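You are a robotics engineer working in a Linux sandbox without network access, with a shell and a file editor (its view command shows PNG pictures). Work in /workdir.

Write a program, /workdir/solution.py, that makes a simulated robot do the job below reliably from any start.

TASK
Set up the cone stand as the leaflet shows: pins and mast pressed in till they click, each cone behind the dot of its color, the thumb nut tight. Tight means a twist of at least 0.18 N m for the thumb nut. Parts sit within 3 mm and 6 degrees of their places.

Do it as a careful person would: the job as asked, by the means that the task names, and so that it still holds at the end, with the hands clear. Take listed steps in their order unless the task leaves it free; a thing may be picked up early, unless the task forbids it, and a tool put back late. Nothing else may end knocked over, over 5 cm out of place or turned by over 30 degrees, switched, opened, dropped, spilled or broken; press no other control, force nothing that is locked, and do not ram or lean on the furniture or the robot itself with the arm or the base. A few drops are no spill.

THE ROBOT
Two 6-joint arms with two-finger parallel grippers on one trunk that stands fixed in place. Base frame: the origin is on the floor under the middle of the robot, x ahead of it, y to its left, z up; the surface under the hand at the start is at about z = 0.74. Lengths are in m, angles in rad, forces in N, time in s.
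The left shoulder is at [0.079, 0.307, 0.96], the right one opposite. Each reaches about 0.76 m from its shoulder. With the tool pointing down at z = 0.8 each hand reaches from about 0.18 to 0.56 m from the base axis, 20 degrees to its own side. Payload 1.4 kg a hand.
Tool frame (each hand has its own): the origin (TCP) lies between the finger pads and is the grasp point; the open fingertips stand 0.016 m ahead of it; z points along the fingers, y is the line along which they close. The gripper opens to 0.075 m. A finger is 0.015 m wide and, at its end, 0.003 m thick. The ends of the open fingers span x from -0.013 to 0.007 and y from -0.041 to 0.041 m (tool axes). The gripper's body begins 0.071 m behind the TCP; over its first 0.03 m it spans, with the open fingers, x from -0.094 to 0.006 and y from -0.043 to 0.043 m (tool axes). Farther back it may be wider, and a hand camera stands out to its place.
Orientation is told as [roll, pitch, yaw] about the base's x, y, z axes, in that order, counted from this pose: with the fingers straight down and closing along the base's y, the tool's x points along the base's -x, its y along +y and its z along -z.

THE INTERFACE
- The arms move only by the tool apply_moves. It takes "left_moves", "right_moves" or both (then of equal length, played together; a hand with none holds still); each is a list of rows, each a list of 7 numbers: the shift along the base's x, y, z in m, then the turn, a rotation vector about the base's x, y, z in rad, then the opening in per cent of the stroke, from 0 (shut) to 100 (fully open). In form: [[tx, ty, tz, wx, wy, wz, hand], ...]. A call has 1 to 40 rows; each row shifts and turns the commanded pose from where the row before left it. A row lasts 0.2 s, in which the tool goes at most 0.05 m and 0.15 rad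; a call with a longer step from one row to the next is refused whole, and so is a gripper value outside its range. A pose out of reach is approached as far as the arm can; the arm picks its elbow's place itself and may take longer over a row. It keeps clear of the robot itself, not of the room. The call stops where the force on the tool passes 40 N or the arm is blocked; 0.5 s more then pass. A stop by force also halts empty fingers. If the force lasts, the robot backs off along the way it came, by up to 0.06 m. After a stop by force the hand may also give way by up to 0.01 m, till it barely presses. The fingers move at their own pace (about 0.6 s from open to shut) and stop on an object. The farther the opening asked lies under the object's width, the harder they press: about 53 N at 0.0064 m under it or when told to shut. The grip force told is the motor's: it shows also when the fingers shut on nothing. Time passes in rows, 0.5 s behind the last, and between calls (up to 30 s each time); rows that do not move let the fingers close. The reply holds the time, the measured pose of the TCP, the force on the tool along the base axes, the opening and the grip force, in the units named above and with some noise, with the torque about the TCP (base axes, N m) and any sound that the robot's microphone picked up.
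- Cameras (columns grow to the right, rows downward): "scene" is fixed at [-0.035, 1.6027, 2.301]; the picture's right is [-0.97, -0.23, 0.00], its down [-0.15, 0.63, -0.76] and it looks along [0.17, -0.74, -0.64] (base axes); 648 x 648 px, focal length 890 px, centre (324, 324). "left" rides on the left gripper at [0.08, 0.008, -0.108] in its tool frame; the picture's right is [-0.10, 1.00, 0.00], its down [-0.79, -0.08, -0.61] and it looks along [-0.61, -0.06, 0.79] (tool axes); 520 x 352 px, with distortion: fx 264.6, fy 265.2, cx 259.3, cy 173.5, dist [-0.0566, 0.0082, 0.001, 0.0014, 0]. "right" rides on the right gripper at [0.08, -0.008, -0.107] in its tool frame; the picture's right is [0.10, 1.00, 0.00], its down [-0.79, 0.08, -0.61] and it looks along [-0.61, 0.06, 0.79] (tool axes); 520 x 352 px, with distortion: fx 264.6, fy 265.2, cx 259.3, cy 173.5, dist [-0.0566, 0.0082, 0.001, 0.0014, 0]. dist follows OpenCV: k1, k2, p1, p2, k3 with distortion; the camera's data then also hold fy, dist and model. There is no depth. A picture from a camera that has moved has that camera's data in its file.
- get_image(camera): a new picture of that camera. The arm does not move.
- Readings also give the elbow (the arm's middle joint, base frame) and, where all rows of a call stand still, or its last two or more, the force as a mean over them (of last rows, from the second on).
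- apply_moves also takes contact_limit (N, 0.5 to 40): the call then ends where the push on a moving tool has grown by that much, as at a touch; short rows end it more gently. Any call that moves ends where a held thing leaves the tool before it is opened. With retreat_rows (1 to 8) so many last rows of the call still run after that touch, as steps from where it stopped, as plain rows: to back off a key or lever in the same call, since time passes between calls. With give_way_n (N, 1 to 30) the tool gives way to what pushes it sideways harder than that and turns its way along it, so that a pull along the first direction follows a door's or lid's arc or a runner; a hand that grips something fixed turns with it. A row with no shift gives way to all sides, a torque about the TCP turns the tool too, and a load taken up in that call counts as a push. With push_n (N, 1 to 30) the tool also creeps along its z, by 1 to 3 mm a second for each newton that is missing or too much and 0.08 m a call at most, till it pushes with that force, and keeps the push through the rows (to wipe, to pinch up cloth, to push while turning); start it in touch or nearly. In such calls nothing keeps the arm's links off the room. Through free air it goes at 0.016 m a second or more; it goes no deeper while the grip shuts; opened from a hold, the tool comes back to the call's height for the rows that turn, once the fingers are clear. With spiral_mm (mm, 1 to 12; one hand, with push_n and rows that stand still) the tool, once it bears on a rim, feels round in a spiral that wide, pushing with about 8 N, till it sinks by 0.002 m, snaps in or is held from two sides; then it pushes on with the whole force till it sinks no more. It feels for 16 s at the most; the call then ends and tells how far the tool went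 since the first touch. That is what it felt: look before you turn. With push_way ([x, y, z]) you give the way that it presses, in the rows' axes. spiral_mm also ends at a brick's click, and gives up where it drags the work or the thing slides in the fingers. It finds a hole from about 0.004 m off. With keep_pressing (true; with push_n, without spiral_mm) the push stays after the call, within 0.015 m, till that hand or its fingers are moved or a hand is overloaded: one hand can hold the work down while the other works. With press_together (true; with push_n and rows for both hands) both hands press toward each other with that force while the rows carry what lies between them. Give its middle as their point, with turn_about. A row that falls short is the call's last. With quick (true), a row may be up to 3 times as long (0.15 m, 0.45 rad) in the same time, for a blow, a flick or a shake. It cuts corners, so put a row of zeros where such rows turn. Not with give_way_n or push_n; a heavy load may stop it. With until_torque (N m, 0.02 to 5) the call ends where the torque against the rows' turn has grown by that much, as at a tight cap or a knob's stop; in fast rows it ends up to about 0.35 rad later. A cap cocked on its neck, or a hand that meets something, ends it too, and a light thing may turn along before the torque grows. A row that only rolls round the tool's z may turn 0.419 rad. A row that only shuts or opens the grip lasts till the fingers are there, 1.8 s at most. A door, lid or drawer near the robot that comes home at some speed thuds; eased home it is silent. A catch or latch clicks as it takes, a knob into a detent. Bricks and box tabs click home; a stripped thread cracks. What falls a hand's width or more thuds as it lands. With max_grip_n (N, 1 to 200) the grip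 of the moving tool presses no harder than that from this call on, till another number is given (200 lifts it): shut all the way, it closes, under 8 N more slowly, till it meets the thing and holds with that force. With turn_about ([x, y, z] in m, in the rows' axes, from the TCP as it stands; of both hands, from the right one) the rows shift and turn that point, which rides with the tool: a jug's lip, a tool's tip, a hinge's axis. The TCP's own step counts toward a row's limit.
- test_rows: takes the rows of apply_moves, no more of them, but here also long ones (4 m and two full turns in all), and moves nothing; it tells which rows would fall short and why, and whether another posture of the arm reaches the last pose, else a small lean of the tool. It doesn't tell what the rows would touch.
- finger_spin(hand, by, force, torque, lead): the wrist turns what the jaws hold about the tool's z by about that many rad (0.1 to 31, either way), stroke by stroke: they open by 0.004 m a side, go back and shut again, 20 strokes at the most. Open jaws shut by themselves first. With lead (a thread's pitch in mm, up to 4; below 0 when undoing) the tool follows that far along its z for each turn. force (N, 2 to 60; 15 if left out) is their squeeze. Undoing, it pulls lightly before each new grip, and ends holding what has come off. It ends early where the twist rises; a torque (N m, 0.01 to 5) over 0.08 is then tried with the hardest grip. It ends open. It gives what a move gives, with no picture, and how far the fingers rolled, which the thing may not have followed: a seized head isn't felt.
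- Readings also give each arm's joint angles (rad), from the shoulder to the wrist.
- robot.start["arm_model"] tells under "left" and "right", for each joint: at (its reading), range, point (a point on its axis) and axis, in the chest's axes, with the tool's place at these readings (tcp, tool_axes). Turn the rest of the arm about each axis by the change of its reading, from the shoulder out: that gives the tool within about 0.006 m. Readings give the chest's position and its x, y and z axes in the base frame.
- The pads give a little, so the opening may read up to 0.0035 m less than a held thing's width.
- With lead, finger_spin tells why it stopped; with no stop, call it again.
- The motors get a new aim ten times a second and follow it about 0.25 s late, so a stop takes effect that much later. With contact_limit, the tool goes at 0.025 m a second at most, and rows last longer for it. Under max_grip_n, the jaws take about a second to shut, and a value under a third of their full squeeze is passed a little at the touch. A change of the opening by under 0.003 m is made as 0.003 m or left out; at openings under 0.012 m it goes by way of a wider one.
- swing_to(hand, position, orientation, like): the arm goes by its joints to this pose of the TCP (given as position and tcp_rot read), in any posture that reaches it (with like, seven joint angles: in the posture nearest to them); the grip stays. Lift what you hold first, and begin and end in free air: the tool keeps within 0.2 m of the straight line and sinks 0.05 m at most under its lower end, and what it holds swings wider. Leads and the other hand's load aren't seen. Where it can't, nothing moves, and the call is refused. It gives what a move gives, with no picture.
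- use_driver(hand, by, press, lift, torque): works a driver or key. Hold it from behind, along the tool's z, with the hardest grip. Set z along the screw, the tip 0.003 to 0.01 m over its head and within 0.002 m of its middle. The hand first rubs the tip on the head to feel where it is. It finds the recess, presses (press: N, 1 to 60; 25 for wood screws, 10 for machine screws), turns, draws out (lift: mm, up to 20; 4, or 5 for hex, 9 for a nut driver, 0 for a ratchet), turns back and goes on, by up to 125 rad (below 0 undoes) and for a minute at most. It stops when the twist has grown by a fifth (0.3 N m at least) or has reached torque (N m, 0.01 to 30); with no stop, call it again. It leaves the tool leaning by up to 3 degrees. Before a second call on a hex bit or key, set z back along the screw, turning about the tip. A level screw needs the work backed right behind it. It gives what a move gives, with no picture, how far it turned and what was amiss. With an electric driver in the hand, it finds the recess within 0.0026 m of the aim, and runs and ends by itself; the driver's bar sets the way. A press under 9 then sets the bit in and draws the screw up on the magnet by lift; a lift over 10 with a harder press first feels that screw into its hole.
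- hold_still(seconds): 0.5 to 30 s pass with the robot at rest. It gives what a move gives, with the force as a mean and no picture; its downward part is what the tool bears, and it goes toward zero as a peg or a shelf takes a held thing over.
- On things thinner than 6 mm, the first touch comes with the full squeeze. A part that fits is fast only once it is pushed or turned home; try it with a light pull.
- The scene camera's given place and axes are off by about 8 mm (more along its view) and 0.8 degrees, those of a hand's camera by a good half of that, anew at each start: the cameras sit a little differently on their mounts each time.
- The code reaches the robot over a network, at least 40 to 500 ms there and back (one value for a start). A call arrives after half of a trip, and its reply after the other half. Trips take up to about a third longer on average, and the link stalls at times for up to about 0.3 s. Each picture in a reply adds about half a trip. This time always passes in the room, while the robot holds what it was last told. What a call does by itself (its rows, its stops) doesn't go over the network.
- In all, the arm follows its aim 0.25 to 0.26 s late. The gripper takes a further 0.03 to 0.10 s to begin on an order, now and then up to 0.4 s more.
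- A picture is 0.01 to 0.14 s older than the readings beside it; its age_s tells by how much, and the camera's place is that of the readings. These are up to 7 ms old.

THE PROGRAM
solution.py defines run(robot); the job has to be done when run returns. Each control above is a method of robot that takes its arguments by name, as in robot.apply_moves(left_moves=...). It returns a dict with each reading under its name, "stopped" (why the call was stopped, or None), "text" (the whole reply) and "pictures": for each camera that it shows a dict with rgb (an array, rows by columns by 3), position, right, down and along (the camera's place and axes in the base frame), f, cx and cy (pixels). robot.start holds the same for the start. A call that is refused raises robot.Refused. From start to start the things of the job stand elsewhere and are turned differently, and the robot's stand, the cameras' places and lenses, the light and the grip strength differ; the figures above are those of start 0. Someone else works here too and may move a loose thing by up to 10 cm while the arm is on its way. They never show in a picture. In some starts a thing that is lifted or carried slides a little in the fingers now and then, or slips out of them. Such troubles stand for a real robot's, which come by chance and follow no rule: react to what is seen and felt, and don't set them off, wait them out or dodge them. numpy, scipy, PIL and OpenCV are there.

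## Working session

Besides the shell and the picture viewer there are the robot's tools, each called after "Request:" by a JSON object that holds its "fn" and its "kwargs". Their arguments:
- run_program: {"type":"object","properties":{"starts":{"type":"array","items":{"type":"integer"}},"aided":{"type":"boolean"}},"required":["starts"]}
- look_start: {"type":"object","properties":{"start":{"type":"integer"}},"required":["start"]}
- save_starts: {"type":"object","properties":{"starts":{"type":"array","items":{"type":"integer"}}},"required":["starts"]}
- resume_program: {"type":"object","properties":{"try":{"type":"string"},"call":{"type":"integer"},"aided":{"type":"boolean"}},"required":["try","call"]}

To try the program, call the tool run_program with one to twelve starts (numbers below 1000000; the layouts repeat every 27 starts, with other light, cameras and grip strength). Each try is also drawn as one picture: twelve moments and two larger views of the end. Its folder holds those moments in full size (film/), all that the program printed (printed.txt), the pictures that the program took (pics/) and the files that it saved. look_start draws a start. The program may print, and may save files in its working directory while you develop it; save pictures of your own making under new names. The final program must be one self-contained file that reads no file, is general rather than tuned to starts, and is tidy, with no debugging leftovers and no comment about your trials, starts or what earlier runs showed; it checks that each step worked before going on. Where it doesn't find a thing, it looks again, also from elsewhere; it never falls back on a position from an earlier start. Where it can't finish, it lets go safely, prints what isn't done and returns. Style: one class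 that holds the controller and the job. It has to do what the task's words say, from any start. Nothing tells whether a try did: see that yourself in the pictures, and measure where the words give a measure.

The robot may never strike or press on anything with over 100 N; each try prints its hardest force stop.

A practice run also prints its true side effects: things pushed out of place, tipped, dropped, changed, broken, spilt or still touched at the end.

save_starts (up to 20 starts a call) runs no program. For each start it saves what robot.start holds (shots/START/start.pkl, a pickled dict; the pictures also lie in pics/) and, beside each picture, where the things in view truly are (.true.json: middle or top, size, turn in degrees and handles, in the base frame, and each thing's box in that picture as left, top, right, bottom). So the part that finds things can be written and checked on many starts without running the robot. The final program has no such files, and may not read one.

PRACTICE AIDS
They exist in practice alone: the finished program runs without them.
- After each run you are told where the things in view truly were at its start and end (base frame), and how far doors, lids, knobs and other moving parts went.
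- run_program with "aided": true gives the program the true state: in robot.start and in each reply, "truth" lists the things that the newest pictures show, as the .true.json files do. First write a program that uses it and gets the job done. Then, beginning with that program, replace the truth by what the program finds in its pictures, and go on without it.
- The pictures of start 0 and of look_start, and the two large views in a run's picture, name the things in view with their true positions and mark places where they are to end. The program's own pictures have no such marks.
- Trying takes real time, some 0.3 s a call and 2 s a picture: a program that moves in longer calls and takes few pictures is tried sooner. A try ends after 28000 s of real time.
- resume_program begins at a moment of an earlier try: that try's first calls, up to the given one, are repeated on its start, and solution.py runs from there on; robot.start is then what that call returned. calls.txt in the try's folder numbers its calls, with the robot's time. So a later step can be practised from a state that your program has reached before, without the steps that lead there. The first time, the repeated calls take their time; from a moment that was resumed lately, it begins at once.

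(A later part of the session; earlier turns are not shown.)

```bash
cd /workdir && cat src/d_ctl.py
```

```text
# ------------------------------------------------------------------------------- controller

TRUNK = [block(shift(0.085), 0.09, 0.48, 0.0, 0.84, 0.905), block(shift(-0.04), 0, 0, 0.07, 0.9, 1.6)]
ROW_SHIFT, ROW_TURN = 0.038, 0.115
SIGHT = np.array([-math.sin(19 * DEG), 0, math.cos(19 * DEG)])   # past the fingers, tool axes
# Views from above as the left hand takes them: x, y, yaw and lean (degrees).
HIGH_VIEWS = [(0.37, 0.12, -15, 20), (0.30, 0.05, -80, 6), (0.30, 0.25, -70, 6), (0.30, 0.44, -65, 6),
              (0.40, 0.30, 0, 24), (0.36, 0.47, 15, 16), (0.30, 0.36, 75, 6), (0.30, 0.17, 60, 6)]
MORE_VIEWS = [(0.28, 0.30, 0, 2), (0.29, 0.10, -30, 3), (0.28, 0.52, 60, 8), (0.42, 0.2, 50, 20),
              (0.42, 0.42, -45, 20), (0.33, 0.0, -10, 14)]
GIVE = 0.35 * MM        # how far the readings sink for each newton that the hand presses with
ORDER = ('pin', 'holder', 'cone', 'mast', 'bar', 'nut')
NEAR_ENOUGH = 0.44      # with the base's middle at this x the arms reach over its mast
PITCH, TIGHT = 1 * MM, 0.26
ATTEMPTS = 6


class ConeStand:
    """Controls both arms and puts the stand together.  A step that fails raises RuntimeError."""

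    def __init__(self, robot):
        self.robot = robot
        self.state = np.zeros(33)     # the errors of both arms, then the base's x, y and yaw
        self.doubt = spread(*ARM_ERRORS, *ARM_ERRORS, 1, 1, 1)
        self.hands = [Record(name=name, side=side, span=slice(15 * k, 15 * k + 15), order=100.0,
                             load=None, mount=None, tied=False, cream=None, lag=JOINT_LAG, sag=np.zeros(6))
                      for k, (name, side) in enumerate((('left', -1), ('right', 1)))]
        self.take_readings(robot.start)
        for hand in self.hands:
            hand.aim = hand.read
            hand.mount = inverse(hand.read) @ self.given_camera(robot.start['pictures'][hand.name])
        self.colours = None           # of the base's dots from left to right, once it is found
        self.base, self.rack = Part('base'), Part('rack')
        self.socket = Part('socket', parent=self.base, seat=pose(SOCKET * (1, 1, 0) + UP * BASE_TOP))
        self.mast = Part('mast', parent=self.rack, seat=RACK_SEATS['mast'][0])
        self.bar, self.nut = Part('bar'), Part('nut')
        self.parts = [self.base, self.socket, self.rack, Part('block', parent=self.rack, seat=self.mast.seat),
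                      *[Part('pin', parent=self.rack, seat=seat) for seat in RACK_SEATS['pin']],
                      self.mast, *[Part('cone', colour) for colour in SPOTS if colour != 'dark'], self.bar,
                      *[Part('holder') for _ in range(4)], self.nut]
        self.ceiling = TABLE + 0.2    # all that is not yet surveyed is taken to be lower than this
        self.bare = self.tray = None  # maps of the ground
        self.clutter = []
        self.clicked, self.pulls = False, 0

    def note(self, *words):
        pass

    # ---- readings and commands

    def take_readings(self, reply):
        for hand in self.hands:
            rotation = Rotation.from_euler('xyz', reply[hand.name + '_tcp_rot']).as_matrix()
            hand.read = pose(reply[hand.name + '_position'], rotation @ FINGERS_DOWN)
            hand.q = np.delete(reply[hand.name + '_joint angles'], 2)
            hand.opening = reply[hand.name + '_opening']
            hand.force = np.array(reply[hand.name + '_ft_force'])
            hand.torque = np.array(reply[hand.name + '_ft_torque'])

    @staticmethod
    def given_camera(picture):
        axes = np.c_[picture['right'], picture['down'], picture['along']]
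        return pose(picture['position'], Rotation.from_matrix(axes).as_matrix())

    def other(self, hand):
        return self.hands[hand is self.hands[0]]

    def tool(self, hand, q=None):
        """The tool's true pose, now or at given joint readings."""
        return true_tool(hand.side, self.state[hand.span], hand.q if q is None else q)

    def joints(self, hand, tool):
        return read_joints(hand.side, self.state[hand.span], tool)

    def joints_for(self, hand, tool):
        q = self.joints(hand, tool)
        if joint_room(q) < 0:
            raise RuntimeError(f'a pose is out of the {hand.name} arm\'s reach')
        return q

    def send(self, hand, path, **options):
        """Commands a row for each set of joint angles, or more where the step would be too long."""
        aims = [hand.aim]
        for q in path:
            step = gap(aims[-1], forward(hand.side, q)[0])
            count = int(max(norm(step[:3]) / 0.049, norm(step[3:]) / 0.148)) + 1
            aims += [aims[-1] @ nudge(step * (k + 1) / count) for k in range(count)]
        rows = [[*(place_of(b) - place_of(a)).tolist(), *turn_of(b @ inverse(a)).tolist(), float(hand.order)]
                for a, b in zip(aims, aims[1:])]
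        for first in range(0, len(rows), 40):
            reply = self.apply(hand, rows[first:first + 40], aims[min(first + 40, len(rows))], **options)
            if reply['stopped'] or reply['short']:
                raise RuntimeError(f'the {hand.name} arm was stopped: {reply["stopped"] or "out of reach"}')

    def apply(self, hand, rows, aim, **options):
        """Plays rows.  After a stop the robot's aim is taken to be where the tool is."""
        reply = dict(self.robot.apply_moves(**{hand.name + '_moves': rows}, **options))
        self.take_readings(reply)
        reply['short'] = 'out of reach' in reply['text']
        self.clicked |= any(word in row for row in reply['text'].split('\n') if row.startswith('heard')
                            for word in ('snap', 'click'))
        hand.aim = hand.read if reply['stopped'] or reply['short'] else aim
        return reply

    def stay(self, hand, rows=1, **options):
        return self.apply(hand, [[0.0] * 6 + [float(hand.order)]] * rows, hand.aim, **options)

    def open_to(self, hand, width):
        hand.order = 100 * min(1.0, width / STROKE)
        self.stay(hand)

    def shut(self, hand, force):
        hand.order = 0.0
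        self.stay(hand, 3, max_grip_n=force)

    def aimed_joints(self, hand):
        q = backward(hand.side, hand.aim)
        return hand.q if q is None else q

    def leg(self, hand, start, end, pace=1.0):
        """Joint angles, one set a row, along a straight line in joint space."""
        frames = [forward(hand.side, q)[0] for q in np.linspace(start, end, 9)]
        steps = np.array([gap(a, b) for a, b in zip(frames, frames[1:])])
        rows = 8 * max(norm(steps[:, :3]).max() / ROW_SHIFT, norm(steps[:, 3:]).max() / ROW_TURN)
        return list(np.linspace(start, end, int(rows / pace) + 2)[1:])

    def straight(self, hand, start, end, step):
        """Joint angles, one set a row, along a straight line of the tool."""
        move, twist = place_of(end) - place_of(start), turn_of(end @ inverse(start))
        count = int(max(norm(move) / step, norm(twist) / (3 * step))) + 1
        return [self.joints_for(hand, pose(place_of(start) + share * move, turn(share * twist) @ start[:3, :3]))
                for share in np.linspace(0, 1, count + 1)[1:]]

    def follow(self, hand, path, pushes=None):
        """Takes the joints along a path, with the command ahead of them by their lag and their sag.

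        Both are learnt in free air.  In touch with something, pushes gives each row's further lead.
        """
        lead, aims = np.clip(self.aimed_joints(hand) - hand.q - hand.sag, -hand.lag, hand.lag), []
        for before, q in zip([hand.q] + path, path):
            lead = np.clip(lead + 8 * (q - before), -hand.lag, hand.lag)
            aims.append(q + lead + hand.sag)
        distance = norm(path[-1] - hand.q)
        self.send(hand, aims if pushes is None else np.add(aims, pushes))
        if pushes is None:
            miss = np.clip(path[-1] - hand.q, -0.03, 0.03) * (abs(lead) == hand.lag)
            hand.sag = hand.sag + (0.7 if distance > 0.4 else 0.5) * miss
            hand.lag = np.clip(hand.lag + 0.1 * miss * np.sign(lead), 0.5 * JOINT_LAG, 1.6 * JOINT_LAG)
        self.check_hold(hand)

    def slide(self, hand, goal, step=0.012):
        """Moves the tool straight to a pose in free air."""
        self.follow(hand, self.straight(hand, self.tool(hand), goal, step))

    def stroke(self, hand, goal):
        """Lifts the tool and lowers it to a pose, every joint from the same side each time."""
        q, top = self.joints_for(hand, goal), shift(z=0.007) @ goal
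        way = self.joints_for(hand, top) - q
        way = np.where(abs(way) > 0.004, np.sign(way), 1) * np.maximum(abs(way), 0.008)
        rise = shift(z=max(0.0, top[2, 3] - self.tool(hand)[2, 3])) @ self.tool(hand)
        self.follow(hand, self.straight(hand, self.tool(hand), rise, 0.006) + self.straight(hand, rise, top, 0.012)[:-1]
                    + [q + share * way for share in (1, 1, 0.6, 0.25, 0)])

    def bear(self, hand, goal, point, forces, wiggle=0.0):
        """Moves toward a pose while a point in the tool's frame pushes with one force a row."""
        path = self.straight(hand, self.tool(hand), goal, 0.006)
        path += path[-1:] * (len(forces) - len(path))
        forces = [*forces[:1] * (len(path) - len(forces)), *forces]
        self.follow(hand, path, [lead_for(hand.side, path[-1], carry(goal, point), force)
                                 + wiggle * hand.lag * (1, 1, -1, 1, 1, 1) * (-1) ** k * (k < len(path) - 1)
                                 for k, force in enumerate(forces)])

    # ---- paths

    def part_blocks(self, without=()):
        """All parts that are known and not held."""
        return [piece for part in self.parts if part.frame is not None and part.hand is None
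                and part not in without for piece in blocks_of(part)]

    def blocks(self, without=()):
        return TRUNK + self.clutter + self.part_blocks(without)

    def gauge(self, hand, others=None):
        """A function that tells the room round an arm at given joint angles.

        It counts the table, all known things, and the other arm now or at other joint angles.
        """
        other = self.other(hand)
        others = [other.q] if others is None else others
        blocks = np.array(self.blocks() + [floor(self.ceiling)])
        body = np.vstack([self.balls(other, q) for q in others])
        limbs = np.vstack([limb_balls(other.side, q) for q in others])

        def room(q):
            balls = self.balls(hand, q)
            return min(clearance(balls, blocks), apart(balls, body), apart(limb_balls(hand.side, q), limbs))

        return room

    def balls(self, hand, q, opening=None, load=True):
        """Balls that fill the hand, its load and the forearm; the fingers come first."""
        errors = self.state[hand.span]
        flange, places, _ = forward(hand.side, q + joint_errors(errors, q))
        own = hand_balls(hand.opening if opening is None else opening)
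        if load and hand.load is not None:
            own = np.vstack([own, balls_at(hand.load.grip, BALLS[hand.load.kind])])
        arm = np.c_[np.linspace(places[2], places[3], 5), np.full(5, 0.045)]
        return np.vstack([balls_at(flange @ nudge(errors[9:]), own), arm])

    def route(self, hand, goal):
        """Joint-space corners of a path that keeps clear of all known things."""
        start, room_at = hand.q, self.gauge(hand)
        ends = [(self.balls(hand, q), room_at(q)) for q in (start, goal)]

        def travelled(a, b):
            return norm(a[:, :3] - b[:, :3]).max()

        def clear(a, b):
            count = int(travelled(self.balls(hand, a), self.balls(hand, b)) / 0.015) + 2
            for share in sorted(np.linspace(0, 1, count), key=lambda s: abs(s - 0.5)):
                balls = self.balls(hand, a + share * (b - a))
                need = min(0.025, *[room - 0.002 + 0.1 * travelled(balls, end) for end, room in ends])
                if room_at(a + share * (b - a)) < need:
                    return False
            return True

        def ways_out(q):
            tool = self.tool(hand, q)
            outward = unit((place_of(tool) - shoulder(hand.side)) * (1, 1, 0))
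            corners = [self.joints(hand, pose(place_of(tool) + up * UP - back * outward,
                                              turn(lean * np.cross(outward, UP)) @ tool[:3, :3]))
                       for up in (0.04, 0.09, 0.15, 0.22) for back in (-0.06, 0.0, 0.05, 0.12)
                       for lean in (0.0, 0.4)]
            return [q] + [c for c in corners if joint_room(c) > 0.03 and clear(q, c)]

        if clear(start, goal):
            return [goal]
        pairs = [(a, b) for ups in [ways_out(goal)] for a in ways_out(start) for b in ups]
        for a, b in sorted(pairs, key=lambda p: norm(p[0] - start) + norm(p[1] - p[0]) + norm(goal - p[1])):
            if clear(a, b):
                return [q for q in (a, b) if q is not start and q is not goal] + [goal]
        raise RuntimeError(f'no clear path for the {hand.name} arm')

    def travel(self, hand, goal):
        corners = [hand.q] + self.route(hand, self.joints_for(hand, goal))
        path = []
        for a, b in zip(corners, corners[1:]):
            path += self.leg(hand, a, b, 0.85 if hand.load else 1.0) + [b]
        self.follow(hand, path)

    def park(self, hand):
        rest = hand_pose((0.24, -0.45 * hand.side, 1.03), -0.6 * hand.side, 20 * DEG)
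        if norm(place_of(self.tool(hand)) - place_of(rest)) > 0.04:
            self.travel(hand, rest)

    # ---- cameras and calibration

    def look(self, hand):
        """A picture of a hand's camera, with the grippers marked as hiding what is behind them."""
        picture = self.robot.get_image(camera=hand.name)['pictures'][hand.name]
        shot = make_shot(picture, self.tool(hand) @ hand.mount)
        other = self.other(hand)
        shot.hand, shot.q, shot.opening, shot.other = hand, hand.q, hand.opening, (other, other.q, other.opening)
        self.mark_gripper(shot)
        return shot

    def mark_gripper(self, shot):
        shot.camera = self.tool(shot.hand, shot.q) @ shot.hand.mount
        shot.hidden[:] = 0
        for hand, q, opening in ((shot.hand, shot.q, shot.opening), shot.other):
            for piece in gripper_pieces(opening):
                corners = carry(self.tool(hand, q), piece)
                if hand is shot.hand or carry(inverse(shot.camera), corners)[:, 2].min() > 0.03:
                    cover(shot.hidden, shot, corners)

    def tie_camera(self, shot):
        """Finds the open fingers in a picture and so the camera's place on the hand."""
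        hand, outline = shot.hand, finger_outline(shot.hand.side)
        nothing = np.zeros_like(shot.hidden)
        start, _ = best_shift(shot, self.tool(hand, shot.q), outline, grid(MM, 0.015, 0.015, 0.015), nothing)
        fit = fit_outline([(shot, nothing)], outline, start, start, spread(*[0.005] * 3, *[0.006] * 3))
        if fit.share > 0.7:
            hand.mount, hand.tied = inverse(fit.frame) @ shot.camera, True
            self.mark_gripper(shot)

    def put(self, part, frame):
        """Notes where a part is, and with it all that sits in it."""
        part.frame = frame
        if frame is not None:
            part.last = place_of(frame)
        for child in self.parts:
            if child.parent is part:
                self.put(child, None if frame is None else frame @ child.seat)

    def forget(self, part):
        """Notes that a loose part's place is no longer known."""
        if not part.done and part is not self.socket:
            self.put(part, part.frame)
            self.put(part.parent if part.parent is self.rack else part, None)

    def masked(self, shot, subject=None):
        """The shot's mask with the known parts added that may hide the subject (None: any)."""
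        hidden, eye = shot.hidden.copy(), place_of(shot.camera)
        for part in self.parts:
            if part.frame is None or part in (subject, self.base, self.socket):
                continue
            frame = self.tool(part.hand) @ part.grip if part.hand else part.frame
            corners = carry(frame, HULLS[part.kind])
            if subject is not None and not part.hand and part.parent is not subject and (
                    corners[:, 2].max() < subject.frame[2, 3] + 0.008 or part is subject.parent
                    or norm(frame[:2, 3] - eye[:2]) > norm(subject.frame[:2, 3] - eye[:2]) - 0.01):
                continue
            if carry(inverse(shot.camera), corners)[:, 2].min() > 0.01:
                cover(hidden, shot, corners, 3)
        return hidden

    def see_base(self, shot):
        """The base's pose as this picture shows it, or None.  It also improves the calibration."""
        views, fit = [(shot, self.masked(shot))], None
        if self.colours:
            start, _ = best_shift(shot, self.base.frame, base_outline, grid(MM, 0.008, 0.008, 0), views[0][1])
            fit = fit_outline(views, base_outline, start, start, spread(0.004, 0.004, 0.002, 0.006, 0.006, 0.02))
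        if fit is None or fit.share < 0.75 or fit.hits < 60:
            found = find_base(shot, self.colours)
            if found is None:
                return None
            if self.colours is None:
                self.state[30:] = *found.frame[:2, 3], heading(found.frame)
            fit = fit_outline(views, base_outline, found.frame, found.frame, spread(*[0.008] * 3, *[0.03] * 3))
            if fit.share < 0.65 or fit.hits < 60:
                return None
            self.colours = found.colours
        seen = inverse(shot.camera) @ fit.frame
        self.learn(shot, seen, fit.doubt)
        self.mark_gripper(shot)
        pixels = project(shot, carry(shot.camera @ seen, PLAIN))
        plain = in_view(shot, pixels, views[0][1])
        if plain.sum() > 8:
            cream = np.median(sample(shot.smooth, pixels)[plain], 0)
            shot.hand.cream = cream if shot.hand.cream is None else 0.8 * shot.hand.cream + 0.2 * cream
        return shot.camera @ seen

    def learn(self, shot, seen, noise):
        """Kalman update of the arm's errors and the base's place from one sight of the base."""
        hand = shot.hand

        def miss(state):
            camera = true_tool(hand.side, state[hand.span], shot.q) @ hand.mount
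            return gap(seen, inverse(camera) @ shift(*state[30:32], TABLE) @ spin(state[32]))

        lever = transport(inverse(hand.mount @ seen))
        noise = 3 * noise + lever @ spread(*[0.7 * MM] * 3, *[0.003] * 3) @ lever.T
        for drift in (0.1 * MM, 0.05):
            doubt = self.doubt + spread(*[0] * 30, drift, drift, 5 * drift)
            state = self.state
            for _ in range(3):
                off = miss(state)
                slopes = np.array([miss(state + 1e-5 * axis) - off for axis in np.eye(33)]).T / 1e-5
                surprise = off + slopes @ (self.state - state)
                weight = np.linalg.inv(slopes @ doubt @ slopes.T + noise)
                gain = doubt @ slopes.T @ weight
                state = self.state - gain @ surprise
            if surprise @ weight @ surprise < 25:
                self.state, self.doubt = state, doubt - gain @ slopes @ doubt
                break
        self.put(self.base, shift(*self.state[30:32], TABLE) @ spin(self.state[32]))

    def view_poses(self, hand, target, distances, leans, turns, others=None):
        """Clear and reachable tool poses whose camera sees the target past the fingers."""
        room_at, away = self.gauge(hand, others), target - shoulder(hand.side)
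        for distance, lean, angle in itertools.product(distances, leans, turns):
            tool = hand_pose(target, math.atan2(away[1], away[0]) + angle * DEG, lean * DEG)
            tool = tool @ pose(-place_of(hand.mount) - distance * SIGHT)
            q = self.joints(hand, tool)
            if joint_room(q) > 0.06 and room_at(q) > 0.025:
                yield tool

    def high_view(self, hand, x, y, yaw, lean):
        """A picture from above everything; y and yaw are given as for the left hand."""
        self.travel(hand, hand_pose((x, -hand.side * y, 1.0), -hand.side * yaw * DEG, lean * DEG))
        return self.look(hand)

    def seek_base(self, hand):
        """Looks for the base from above; at first this also ties the camera to the open fingers."""
        self.park(self.other(hand))
        for view in ((0.34, 0.1, -20, 12), (0.28, 0.1, -20, 2), (0.37, 0.1, -20, 24), (0.35, 0.0, -20, 16),
                     (0.27, 0.0, -10, 8), (0.3, 0.2, -45, 10)):
            shot = self.high_view(hand, *view)
            if not hand.tied:
                self.tie_camera(shot)
            if hand.tied and self.see_base(shot) is not None:
                return
        raise RuntimeError(f'the {hand.name} camera does not find the base')

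    def calibrate(self, hand, distances, count):
        """Looks at the base from several sides, and returns the shots."""
        views = [(tool, self.joints(hand, tool)) for tool in self.view_poses(
            hand, carry(self.base.frame, (-0.01, 0, BASE_TOP)), distances, (-5, 8, 20, 32), range(-60, 61, 20))]
        shots, used = [], []
        while views and len(shots) < count and len(used) < 2 * count:
            used.append(hand.q)
            self.travel(hand, max(views, key=lambda view: norm(np.array(used) - view[1]).min())[0])
            shot = self.look(hand)
            if self.see_base(shot) is not None:
                shots.append(shot)
        return shots
```

```bash
cd /workdir && cat src/e_see.py src/f_plan.py
```

```text
    # ---- finding the parts

    def survey(self):
        """Calibrates both arms, maps the ground and finds all parts."""
        for hand in self.hands:
            self.slide(hand, shift(z=1.01 - self.tool(hand)[2, 3]) @ self.tool(hand), 0.03)
        shots = []
        for hand in self.hands:
            self.seek_base(hand)
            shots += self.calibrate(hand, (0.36, 0.42, 0.48), 3)
            for view in HIGH_VIEWS:
                shots.append(self.high_view(hand, *view))
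                self.see_base(shots[-1])
        self.study(shots)
        self.find_lost()
        self.ceiling = TRAY
        for hand in self.hands[::-1]:
            self.park(self.other(hand))
            self.calibrate(hand, (0.2, 0.25), 3)

    def study(self, shots):
        for shot in shots:
            self.mark_gripper(shot)
        for part in self.lost():
            self.identify(part, shots)
        self.bare, self.tray = ground_map([(shot, self.masked(shot)) for shot in shots])
        self.clutter = clutter_blocks(self.bare | self.tray, self.base.frame[0, 3] + 0.12)

    def lost(self):
        return [part for part in self.parts if part.frame is None and part.parent is None]

    def find_lost(self):
        """Looks from above for the parts whose places are not known, nearest views first."""
        if not self.lost():
            return
        near, shots = self.lost()[0].last, []

        def distance(hand, view):
            x, y, yaw, lean = view
            ahead = 0.35 * math.tan((lean + 19) * DEG) - 0.1
            return math.hypot(x + ahead * math.cos(yaw * DEG) - near[0],
                              y + ahead * math.sin(yaw * DEG) + hand.side * near[1])

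        for hand, view in sorted(itertools.product(self.hands, HIGH_VIEWS + MORE_VIEWS),
                                 key=lambda pair: distance(*pair))[:16]:
            self.park(self.other(hand))
            shots.append(self.high_view(hand, *view))
            if len(shots) % 2 == 0:
                for part in self.lost():
                    self.identify(part, shots[-6:])
                if not self.lost():
                    return
        raise RuntimeError(f'the {self.lost()[0].kind} is not found')

    def identify(self, part, shots):
        """Searches the whole table in some shots for a lost part."""
        views, best, last = [(shot, self.masked(shot)) for shot in shots], None, part.last
        for frame in likely_places(views, part.kind, part.colour or SECTIONS[part.kind][0], 4):
            part.frame = frame
            fit = self.fit_resting(part, shots, 0.012)
            if fit is not None and (best is None or fit.share > best.share):
                best = fit
                if fit.share > 0.75:
                    break
        part.frame, part.last = None, last
        if best is not None and best.share > 0.5:
            self.put(part, best.frame)

    def fit_resting(self, part, shots, reach):
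        """Fits a part that is not held in its three best shots; None if none shows enough of it."""
        outline = outline_of(part)
        views = [(shot, self.masked(shot, part)) for shot in shots]
        sights = [sight_of(*view, outline, part.frame) for view in views]
        views = [views[k] for k in np.argsort(sights)[-3:] if sights[k] > max(12, 0.3 * max(sights))]
        if not views:
            return None
        tilt = 0.15 if part.parent is None and part.kind in ('holder', 'bar', 'nut') else 0.015
        middle = shift(z=SHAPES[part.kind][-1][-1] * MM / 2)
        starts = [part.frame @ middle @ pose(rotation=turn((0, roll, 0))) @ inverse(middle)
                  for roll in ((0, -0.4, 0.4) if part.kind == 'bar' and part.parent is None else (0,))]
        offsets = grid(max(0.7 * MM, reach / 10), reach, reach, 0)
        doubt = spread(0.005, 0.005, 0.003, tilt, tilt, 0.06)
        return max((fuse([match(view, outline, [start], offsets, doubt) for view in views]) for start in starts),
                   key=lambda fit: fit.share)

    def relocate(self, part, shot, reach):
        """Refits a part near where it was, and tells whether it is there."""
        fit = self.fit_resting(part, [shot], reach)
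        if fit is None or fit.share < 0.45:
            return False
        if part.parent is self.rack:
            part.seat = inverse(part.parent.frame) @ fit.frame
        self.put(part, fit.frame)
        return True

    def check_surroundings(self, shot):
        """Raises if a loose part that should show in a shot has been moved."""
        moved = []
        for part in self.parts:
            if part.kind not in SECTIONS or part.frame is None or part.parent or part.hand:
                continue
            if not 0.03 < carry(inverse(shot.camera), place_of(part.frame))[2] < 0.35:
                continue
            _, pixels, normals, _ = trace(shot, part.frame, outline_of(part))
            pixels = pixels - 5 * normals
            seen = in_view(shot, pixels, self.masked(shot, part))
            if seen.sum() > 25 and seen.mean() > 0.4:
                tinted = sample(tint_mask(shot, part.colour or SECTIONS[part.kind][0]), pixels)[seen].mean()
                if tinted < 0.35 and not self.relocate(part, shot, 0.012):
                    moved.append(part)
        for part in moved:
            self.forget(part)
        if moved:
            raise RuntimeError(f'the {moved[0].kind} has been moved')

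    # ---- measuring a held part

    def fit_held(self, part, shot):
        """Fits a part in its own hand's shot; it may have slid or turned between the fingers."""
        tool, outline = shot.camera @ inverse(part.hand.mount), OUTLINES[part.kind]
        views, lever = [(shot, shot.hidden)], transport(inverse(part.taken))
        roll, pitch = (0.01, 0.03) if part.kind in ('pin', 'mast') else (0.04, 0.05)
        doubt = lever @ spread(0.002, 0.001, 0.003, roll, pitch, roll) @ lever.T
        fit = fit_outline(views, outline, tool @ part.grip, tool @ part.taken, doubt, (6, 4, 3, 2, 2))
        if fit.share < 0.7:
            frames = [tool @ pose(rotation=turn((0, angle * DEG, 0))) @ part.taken for angle in range(-24, 25, 4)]
            wide = match(views[0], outline, frames, grid(1.5 * MM, 0.003, 0.003, 0.018), 4 * doubt)
            if wide.share > fit.share + 0.1:
                fit, part.taken = wide, inverse(tool) @ wide.frame
        return fit

    def anchor(self, shots, reference):
        """Shifts each shot's camera so that the reference shows just where it is believed to be."""
        sights = [(self.see_base(shot), shot.camera) for shot in shots]
        for shot in shots:
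            self.mark_gripper(shot)
        if reference is not self.base:
            fit = self.fit_resting(reference, shots, 0.005)
            if fit is not None and fit.share > 0.5:
                reference.seat = inverse(reference.parent.frame) @ fit.frame
                self.put(reference, fit.frame)
            fits = [fit_outline([(shot, self.masked(shot, reference))], outline_of(reference), reference.frame,
                                reference.frame, spread(*[0.002] * 3, *[0.005] * 3)) for shot in shots]
            sights = [(fit.frame if fit.share > 0.5 and fit.hits > 30 else None, shot.camera)
                      for fit, shot in zip(fits, shots)]
        for shot, (seen, camera) in zip(shots, sights):
            shot.anchored = seen is not None
            if shot.anchored:
                shot.camera = reference.frame @ inverse(seen) @ camera

    def measure(self, part, reference, lookouts):
        """Measures a held part against a reference, with its own camera and the other from lookouts."""
        hand, witness, shots = part.hand, self.other(part.hand), []
        for lookout in sorted(lookouts, key=lambda tool: norm(gap(self.tool(witness), tool))):
            if norm(gap(self.tool(witness), lookout)[:3]) > 0.02:
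                self.travel(witness, lookout)
            shots.append(self.look(witness))
        self.check_hold(hand)
        own = self.look(hand)
        own.anchored = False
        if reference in (self.base, self.mast, self.bar):
            self.anchor(shots + [own], reference)
            if shots and not any(shot.anchored for shot in shots + [own]):
                raise RuntimeError(f'the {reference.kind} does not show where it was')
        fit = self.fit_held(part, own)
        if fit.share < 0.4:
            raise RuntimeError(f'the {part.kind} does not show in the fingers')
        part.frame = fit.frame
        views = [(shot, self.masked(shot, part)) for shot in shots if shot.anchored]
        if views:
            slack = 0.7 * MM if own.anchored else 2 * MM
            doubt = 3 * fit.doubt + spread(*[slack] * 3, *[0.004] * 3)
            joint = fit_outline(views, OUTLINES[part.kind], fit.frame, fit.frame, doubt, (6, 4, 3, 2, 2))
            part.frame = joint.frame if joint.share > 0.35 else fit.frame
        self.note('measure', part.kind, [int(s.anchored) for s in shots + [own]], f'own {fit.share:.2f}/{fit.hits}',
                  views and f'joint {joint.share:.2f}/{joint.hits} d {(place_of(joint.frame) - place_of(fit.frame)) * 1000}',
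                  'grip', gap(part.grip, inverse(self.tool(hand)) @ part.frame) * ((1000,) * 3 + (57,) * 3))
        part.grip = inverse(self.tool(hand)) @ part.frame

    def lookouts(self, part, place, seated):
        """Poses for the other hand from which its camera sees a held part meet its place."""
        if not place.lookouts:
            return []
        hand, witness = part.hand, self.other(part.hand)
        target = carry(place_frame(place), UP * place.entry)
        hover = self.joints_for(hand, shift(z=place.entry + 3 * MM) @ seated)
        arm = [hand.q, hover] + [self.joints_for(hand, tool) for tool in (seated, seated @ shift(z=-0.05))]
        blocks = self.part_blocks([self.base, self.socket, place.parent])
        balls, options = self.balls(hand, hover, load=False), []
        for tool in self.view_poses(witness, target, (0.19, 0.23, 0.27, 0.32, 0.38), (5, 17, 28, 38, 46),
                                    range(-90, 91, 10), arm):
            way = place_of(tool @ witness.mount) - target
            ray = np.c_[target + np.linspace(0.06, 0.8, 30)[:, None] * way, np.zeros(30)]
            if min(clearance(ray, blocks), apart(ray, balls)) > 0.004:
                options.append((tool, unit(way), norm(way)))
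        own = [unit(carry(self.tool(hand, hover), place_of(hand.mount)) - target)] * (place.lookouts == 1)
        best = max(itertools.combinations(options, min(place.lookouts, len(options))), key=lambda chosen: (
            min([0.8] + [norm(np.cross(a, b)) for a, b in itertools.combinations(own + [o[1] for o in chosen], 2)])
            - sum(option[2] + 0.3 * option[1][2] for option in chosen)))
        return [option[0] for option in best]

    # ---- planning a grasp

    def grasp_pose(self, part, way):
        """The tool's pose for taking a part.

        A way gives the hand's azimuth in the part's frame, its lean, its roll, and the share of the
        part's tilt that it follows.
        """
        spec, tipped = GRIPS[part.kind], np.cross(UP, part.frame[:3, 2])
        level = turn(-unit(tipped) * tilt_of(part.frame) * (1 - way.follow * (tilt_of(part.frame) > 5 * DEG)))
        frame = pose(carry(part.frame, UP * spec.height), level @ part.frame[:3, :3])
        tool = (frame @ spin(way.azimuth) @ pose(rotation=turn((way.roll, 0, 0)))
                @ hand_pose((0, 0, 0), 0, way.lean) @ shift(z=-spec.ahead))
        tips = balls_at(tool, hand_balls(spec.wide)[:FINGER_BALLS])
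        return pose(frame[:3, 2] * max(0.0, TABLE + 2 * MM - (tips[:, 2] - tips[:, 3]).min())) @ tool

    def ease(self, hand, tools, opening, others, own, least=0.15):
        """Up to 1: how much room the joints and the hand have at all of some poses; 0 if too little.

        Only the gripper's body has to keep clear of the blocks called own.
        """
        poses = []
        for tool in tools:
            poses.append(self.joints(hand, tool))
            if joint_room(poses[-1]) < 0.25 * least:
                return 0.0
        worst = 1.0
        for q in poses:
            balls = self.balls(hand, q, opening, False)
            worst = min(worst, joint_room(q) / 0.2, clearance(balls, others) / 0.015,
                        clearance(balls[FINGER_BALLS:], own) / 0.015)
            if worst < least:
                return 0.0
        return worst * (1 - 0.04 * abs(poses[0][5]) - 0.1 * abs(poses[0][4] - math.pi / 2))

    def surroundings(self, part, place=None):
        """The blocks of other things, and those of a part and of what it sits in or goes into."""
        parent = part.parent if place is None else place.parent
        spot = (part.frame if place is None else place_frame(place))[:2, 3]
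        near = [p for p in self.parts if p is part or p.frame is not None and parent is not None and (
            p is self.base is parent or p.kind != 'rack' and norm(p.frame[:2, 3] - spot) < 0.01)]
        own = [piece for p in near if p is not part or place is None for piece in blocks_of(p)]
        return np.array(self.blocks(near)), np.array([floor(TRAY - 0.004)] + own)

    def taking(self, hand, part, way, others, own, least=0.15):
        spec, tool = GRIPS[part.kind], self.grasp_pose(part, way)
        tools = [tool, shift(z=spec.lift) @ tool, tool @ shift(z=-0.045), tool @ shift(z=-0.09)]
        return self.ease(hand, tools, spec.wide, others, own, least)

    def takings(self, part):
        """For each hand's name and lean: the ease of the best way to take a part, and that way."""
        spec, blocks, found = GRIPS[part.kind], self.surroundings(part), {}
        fits = [(1, 0)] + [(0.5, 0), (0, 0)] * (tilt_of(part.frame) > 5 * DEG)
        fits += [(1, roll) for roll in (-9, 9, -17, 17) if part.parent is None]
        for hand, lean in itertools.product(self.hands, spec.leans):
            best = 0.0, None
            for follow, roll in fits:
                worth = 1 - (abs(roll) + (1 - follow) * tilt_of(part.frame) / DEG) / 30
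                for azimuth in spec.azimuths if worth > best[0] else ():
                    way = Record(azimuth=azimuth * DEG, lean=lean * DEG, follow=follow, roll=roll * DEG)
                    best = max(best, (worth * self.taking(hand, part, way, *blocks), way), key=lambda pair: pair[0])
            found[hand.name, lean] = best
        return found

    def settings(self, hand, part, grip, place):
        """The ease of setting a part down at a place, for each turn about the place's z."""
        spec, blocks, eases = GRIPS[part.kind], self.surroundings(part, place), {}
        for angle in spec.turns:
            tool = place_frame(place) @ spin(angle * DEG) @ inverse(grip)
            tools = [tool, shift(z=place.entry + HOVER) @ tool, tool @ shift(z=-0.05)]
            eases[angle] = self.ease(hand, tools, spec.width + 0.014, *blocks)
        return eases

    @staticmethod
    def widest_stroke(eases):
        """The longest run of turns (degrees, lowest and highest) that are all easy."""
        runs = [list(run) for easy, run in itertools.groupby(range(-360, 360, 15), lambda a: eases[a % 360] > 0.35)
                if easy]
        longest = max(runs, key=len, default=[0])
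        return longest[0], longest[-1]

    def leavings(self, part, place):
        """For each hand's name and lean: the ease of the best way to set a part down at a place."""
        spec, found = GRIPS[part.kind], {}
        for hand, lean in itertools.product(self.hands, spec.leans):
            tool = hand_pose(UP * spec.height, spec.azimuths[0] * DEG, lean * DEG) @ shift(z=-spec.ahead)
            eases = self.settings(hand, part, inverse(tool), place)
            if part is self.nut and place.parent:
                low, high = self.widest_stroke(eases)
                found[hand.name, lean] = min(1.0, (high - low) / 165) * (high - low >= 30)
            else:
                found[hand.name, lean] = max(eases.values())
        return found

    def pair_up(self, part, place, takings, leavings):
        """The best plan that takes a part to a place; its ease is 0 if there is none."""
        def ease(key):
            return min(takings[key][0], leavings[key]) * (1 - 0.012 * abs(key[1] - GRIPS[part.kind].leans[0]))

        key = max(takings, key=ease)
        return Record(part=part, place=place, hand=self.hands[key[0] == 'right'], way=takings[key][1], ease=ease(key))

    def next_plan(self, parts, places):
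        """Shares places out among parts and chooses what to do first: far places before near ones."""
        takings = [self.takings(part) for part in parts]
        leavings = [self.leavings(parts[0], place) for place in places]
        table = [[self.pair_up(part, place, taking, leaving) for place, leaving in zip(places, leavings)]
                 for part, taking in zip(parts, takings)]
        choices = [[row[k] for row, k in zip(table, order)] for order in itertools.permutations(range(len(places)))]
        plans = max((plans for plans in choices if all(p.part.colour == p.place.colour for p in plans)),
                    key=lambda plans: sum(math.log(plan.ease + 0.01) for plan in plans))
        return max(plans, key=lambda plan: (
            min(plan.ease, 0.4), round(norm(place_of(place_frame(plan.place)) - shoulder(plan.hand.side)), 2),
            plan.ease))

    def spare_places(self, part, keep_out=()):
        """Places on free, level ground where a part can be set down, the best first."""
        half_x, half_y, radius = np.array(SHAPES[part.kind][0][:3]) * MM
        reach = [int(size / CELL) * 2 + 1 for size in (half_x + radius + 0.008, 0.8 * half_y + radius + 0.008)]
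        blocks, spots = np.array(self.clutter + self.part_blocks([part]) + list(keep_out)), []
        for ground, height in ((self.bare, TABLE), (self.tray, TRAY)):
            level = cv2.erode(np.uint8(ground), np.ones(reach, np.uint8))[::3, ::3] > 0
            for x, y in CELLS[::3, ::3][level]:
                away = math.hypot(x - 0.06, abs(y) - 0.3)
                if 0.24 < away < 0.55:
                    room = clearance(balls_at(shift(x, y, height), BALLS[part.kind]), blocks)
                    if room > 0.012:
                        spots.append((abs(away - 0.36) + 0.25 * abs(y) + 0.2 * norm(part.frame[:2, 3] - (x, y))
                                      - 4 * min(room, 0.045), x, y, height))
        chosen = []
        for _, *spot in sorted(spots):
            if len(chosen) < 20 and all(norm(np.subtract(spot, other)) > 0.045 for other in chosen):
                chosen.append(spot)
        return [new_place(None, shift(*spot)) for spot in chosen]

    def spare_place(self, part):
        """Where a held part can be put down for now."""
        for place in self.spare_places(part):
            if max(self.settings(part.hand, part, part.grip, place).values()) > 0:
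                return place
        raise RuntimeError(f'there is no place to put the {part.kind} down')

    def spare_plan(self, part, places, keep_out=()):
        """A plan that sets a part down on the ground, from where it can reach one of its places."""
        takings, onward = self.takings(part), [self.leavings(part, place) for place in places]
        origin, best = part.frame, None
        for place in self.spare_places(part, keep_out) if part.kind not in RACK_SEATS else ():
            plan = self.pair_up(part, place, takings, self.leavings(part, place))
            if plan.ease > (best.ease if best else 0) and places:
                part.frame = place.seat
                again = self.takings(part)
                plan.ease = min(plan.ease, max(self.pair_up(part, None, again, leaving).ease for leaving in onward))
                part.frame = origin
            if best is None or plan.ease > best.ease:
                best = plan
            if best.ease > 0.55:
                break
        if best is None or best.ease == 0:
            raise RuntimeError(f'there is no way to move the {part.kind}')
        return best
```

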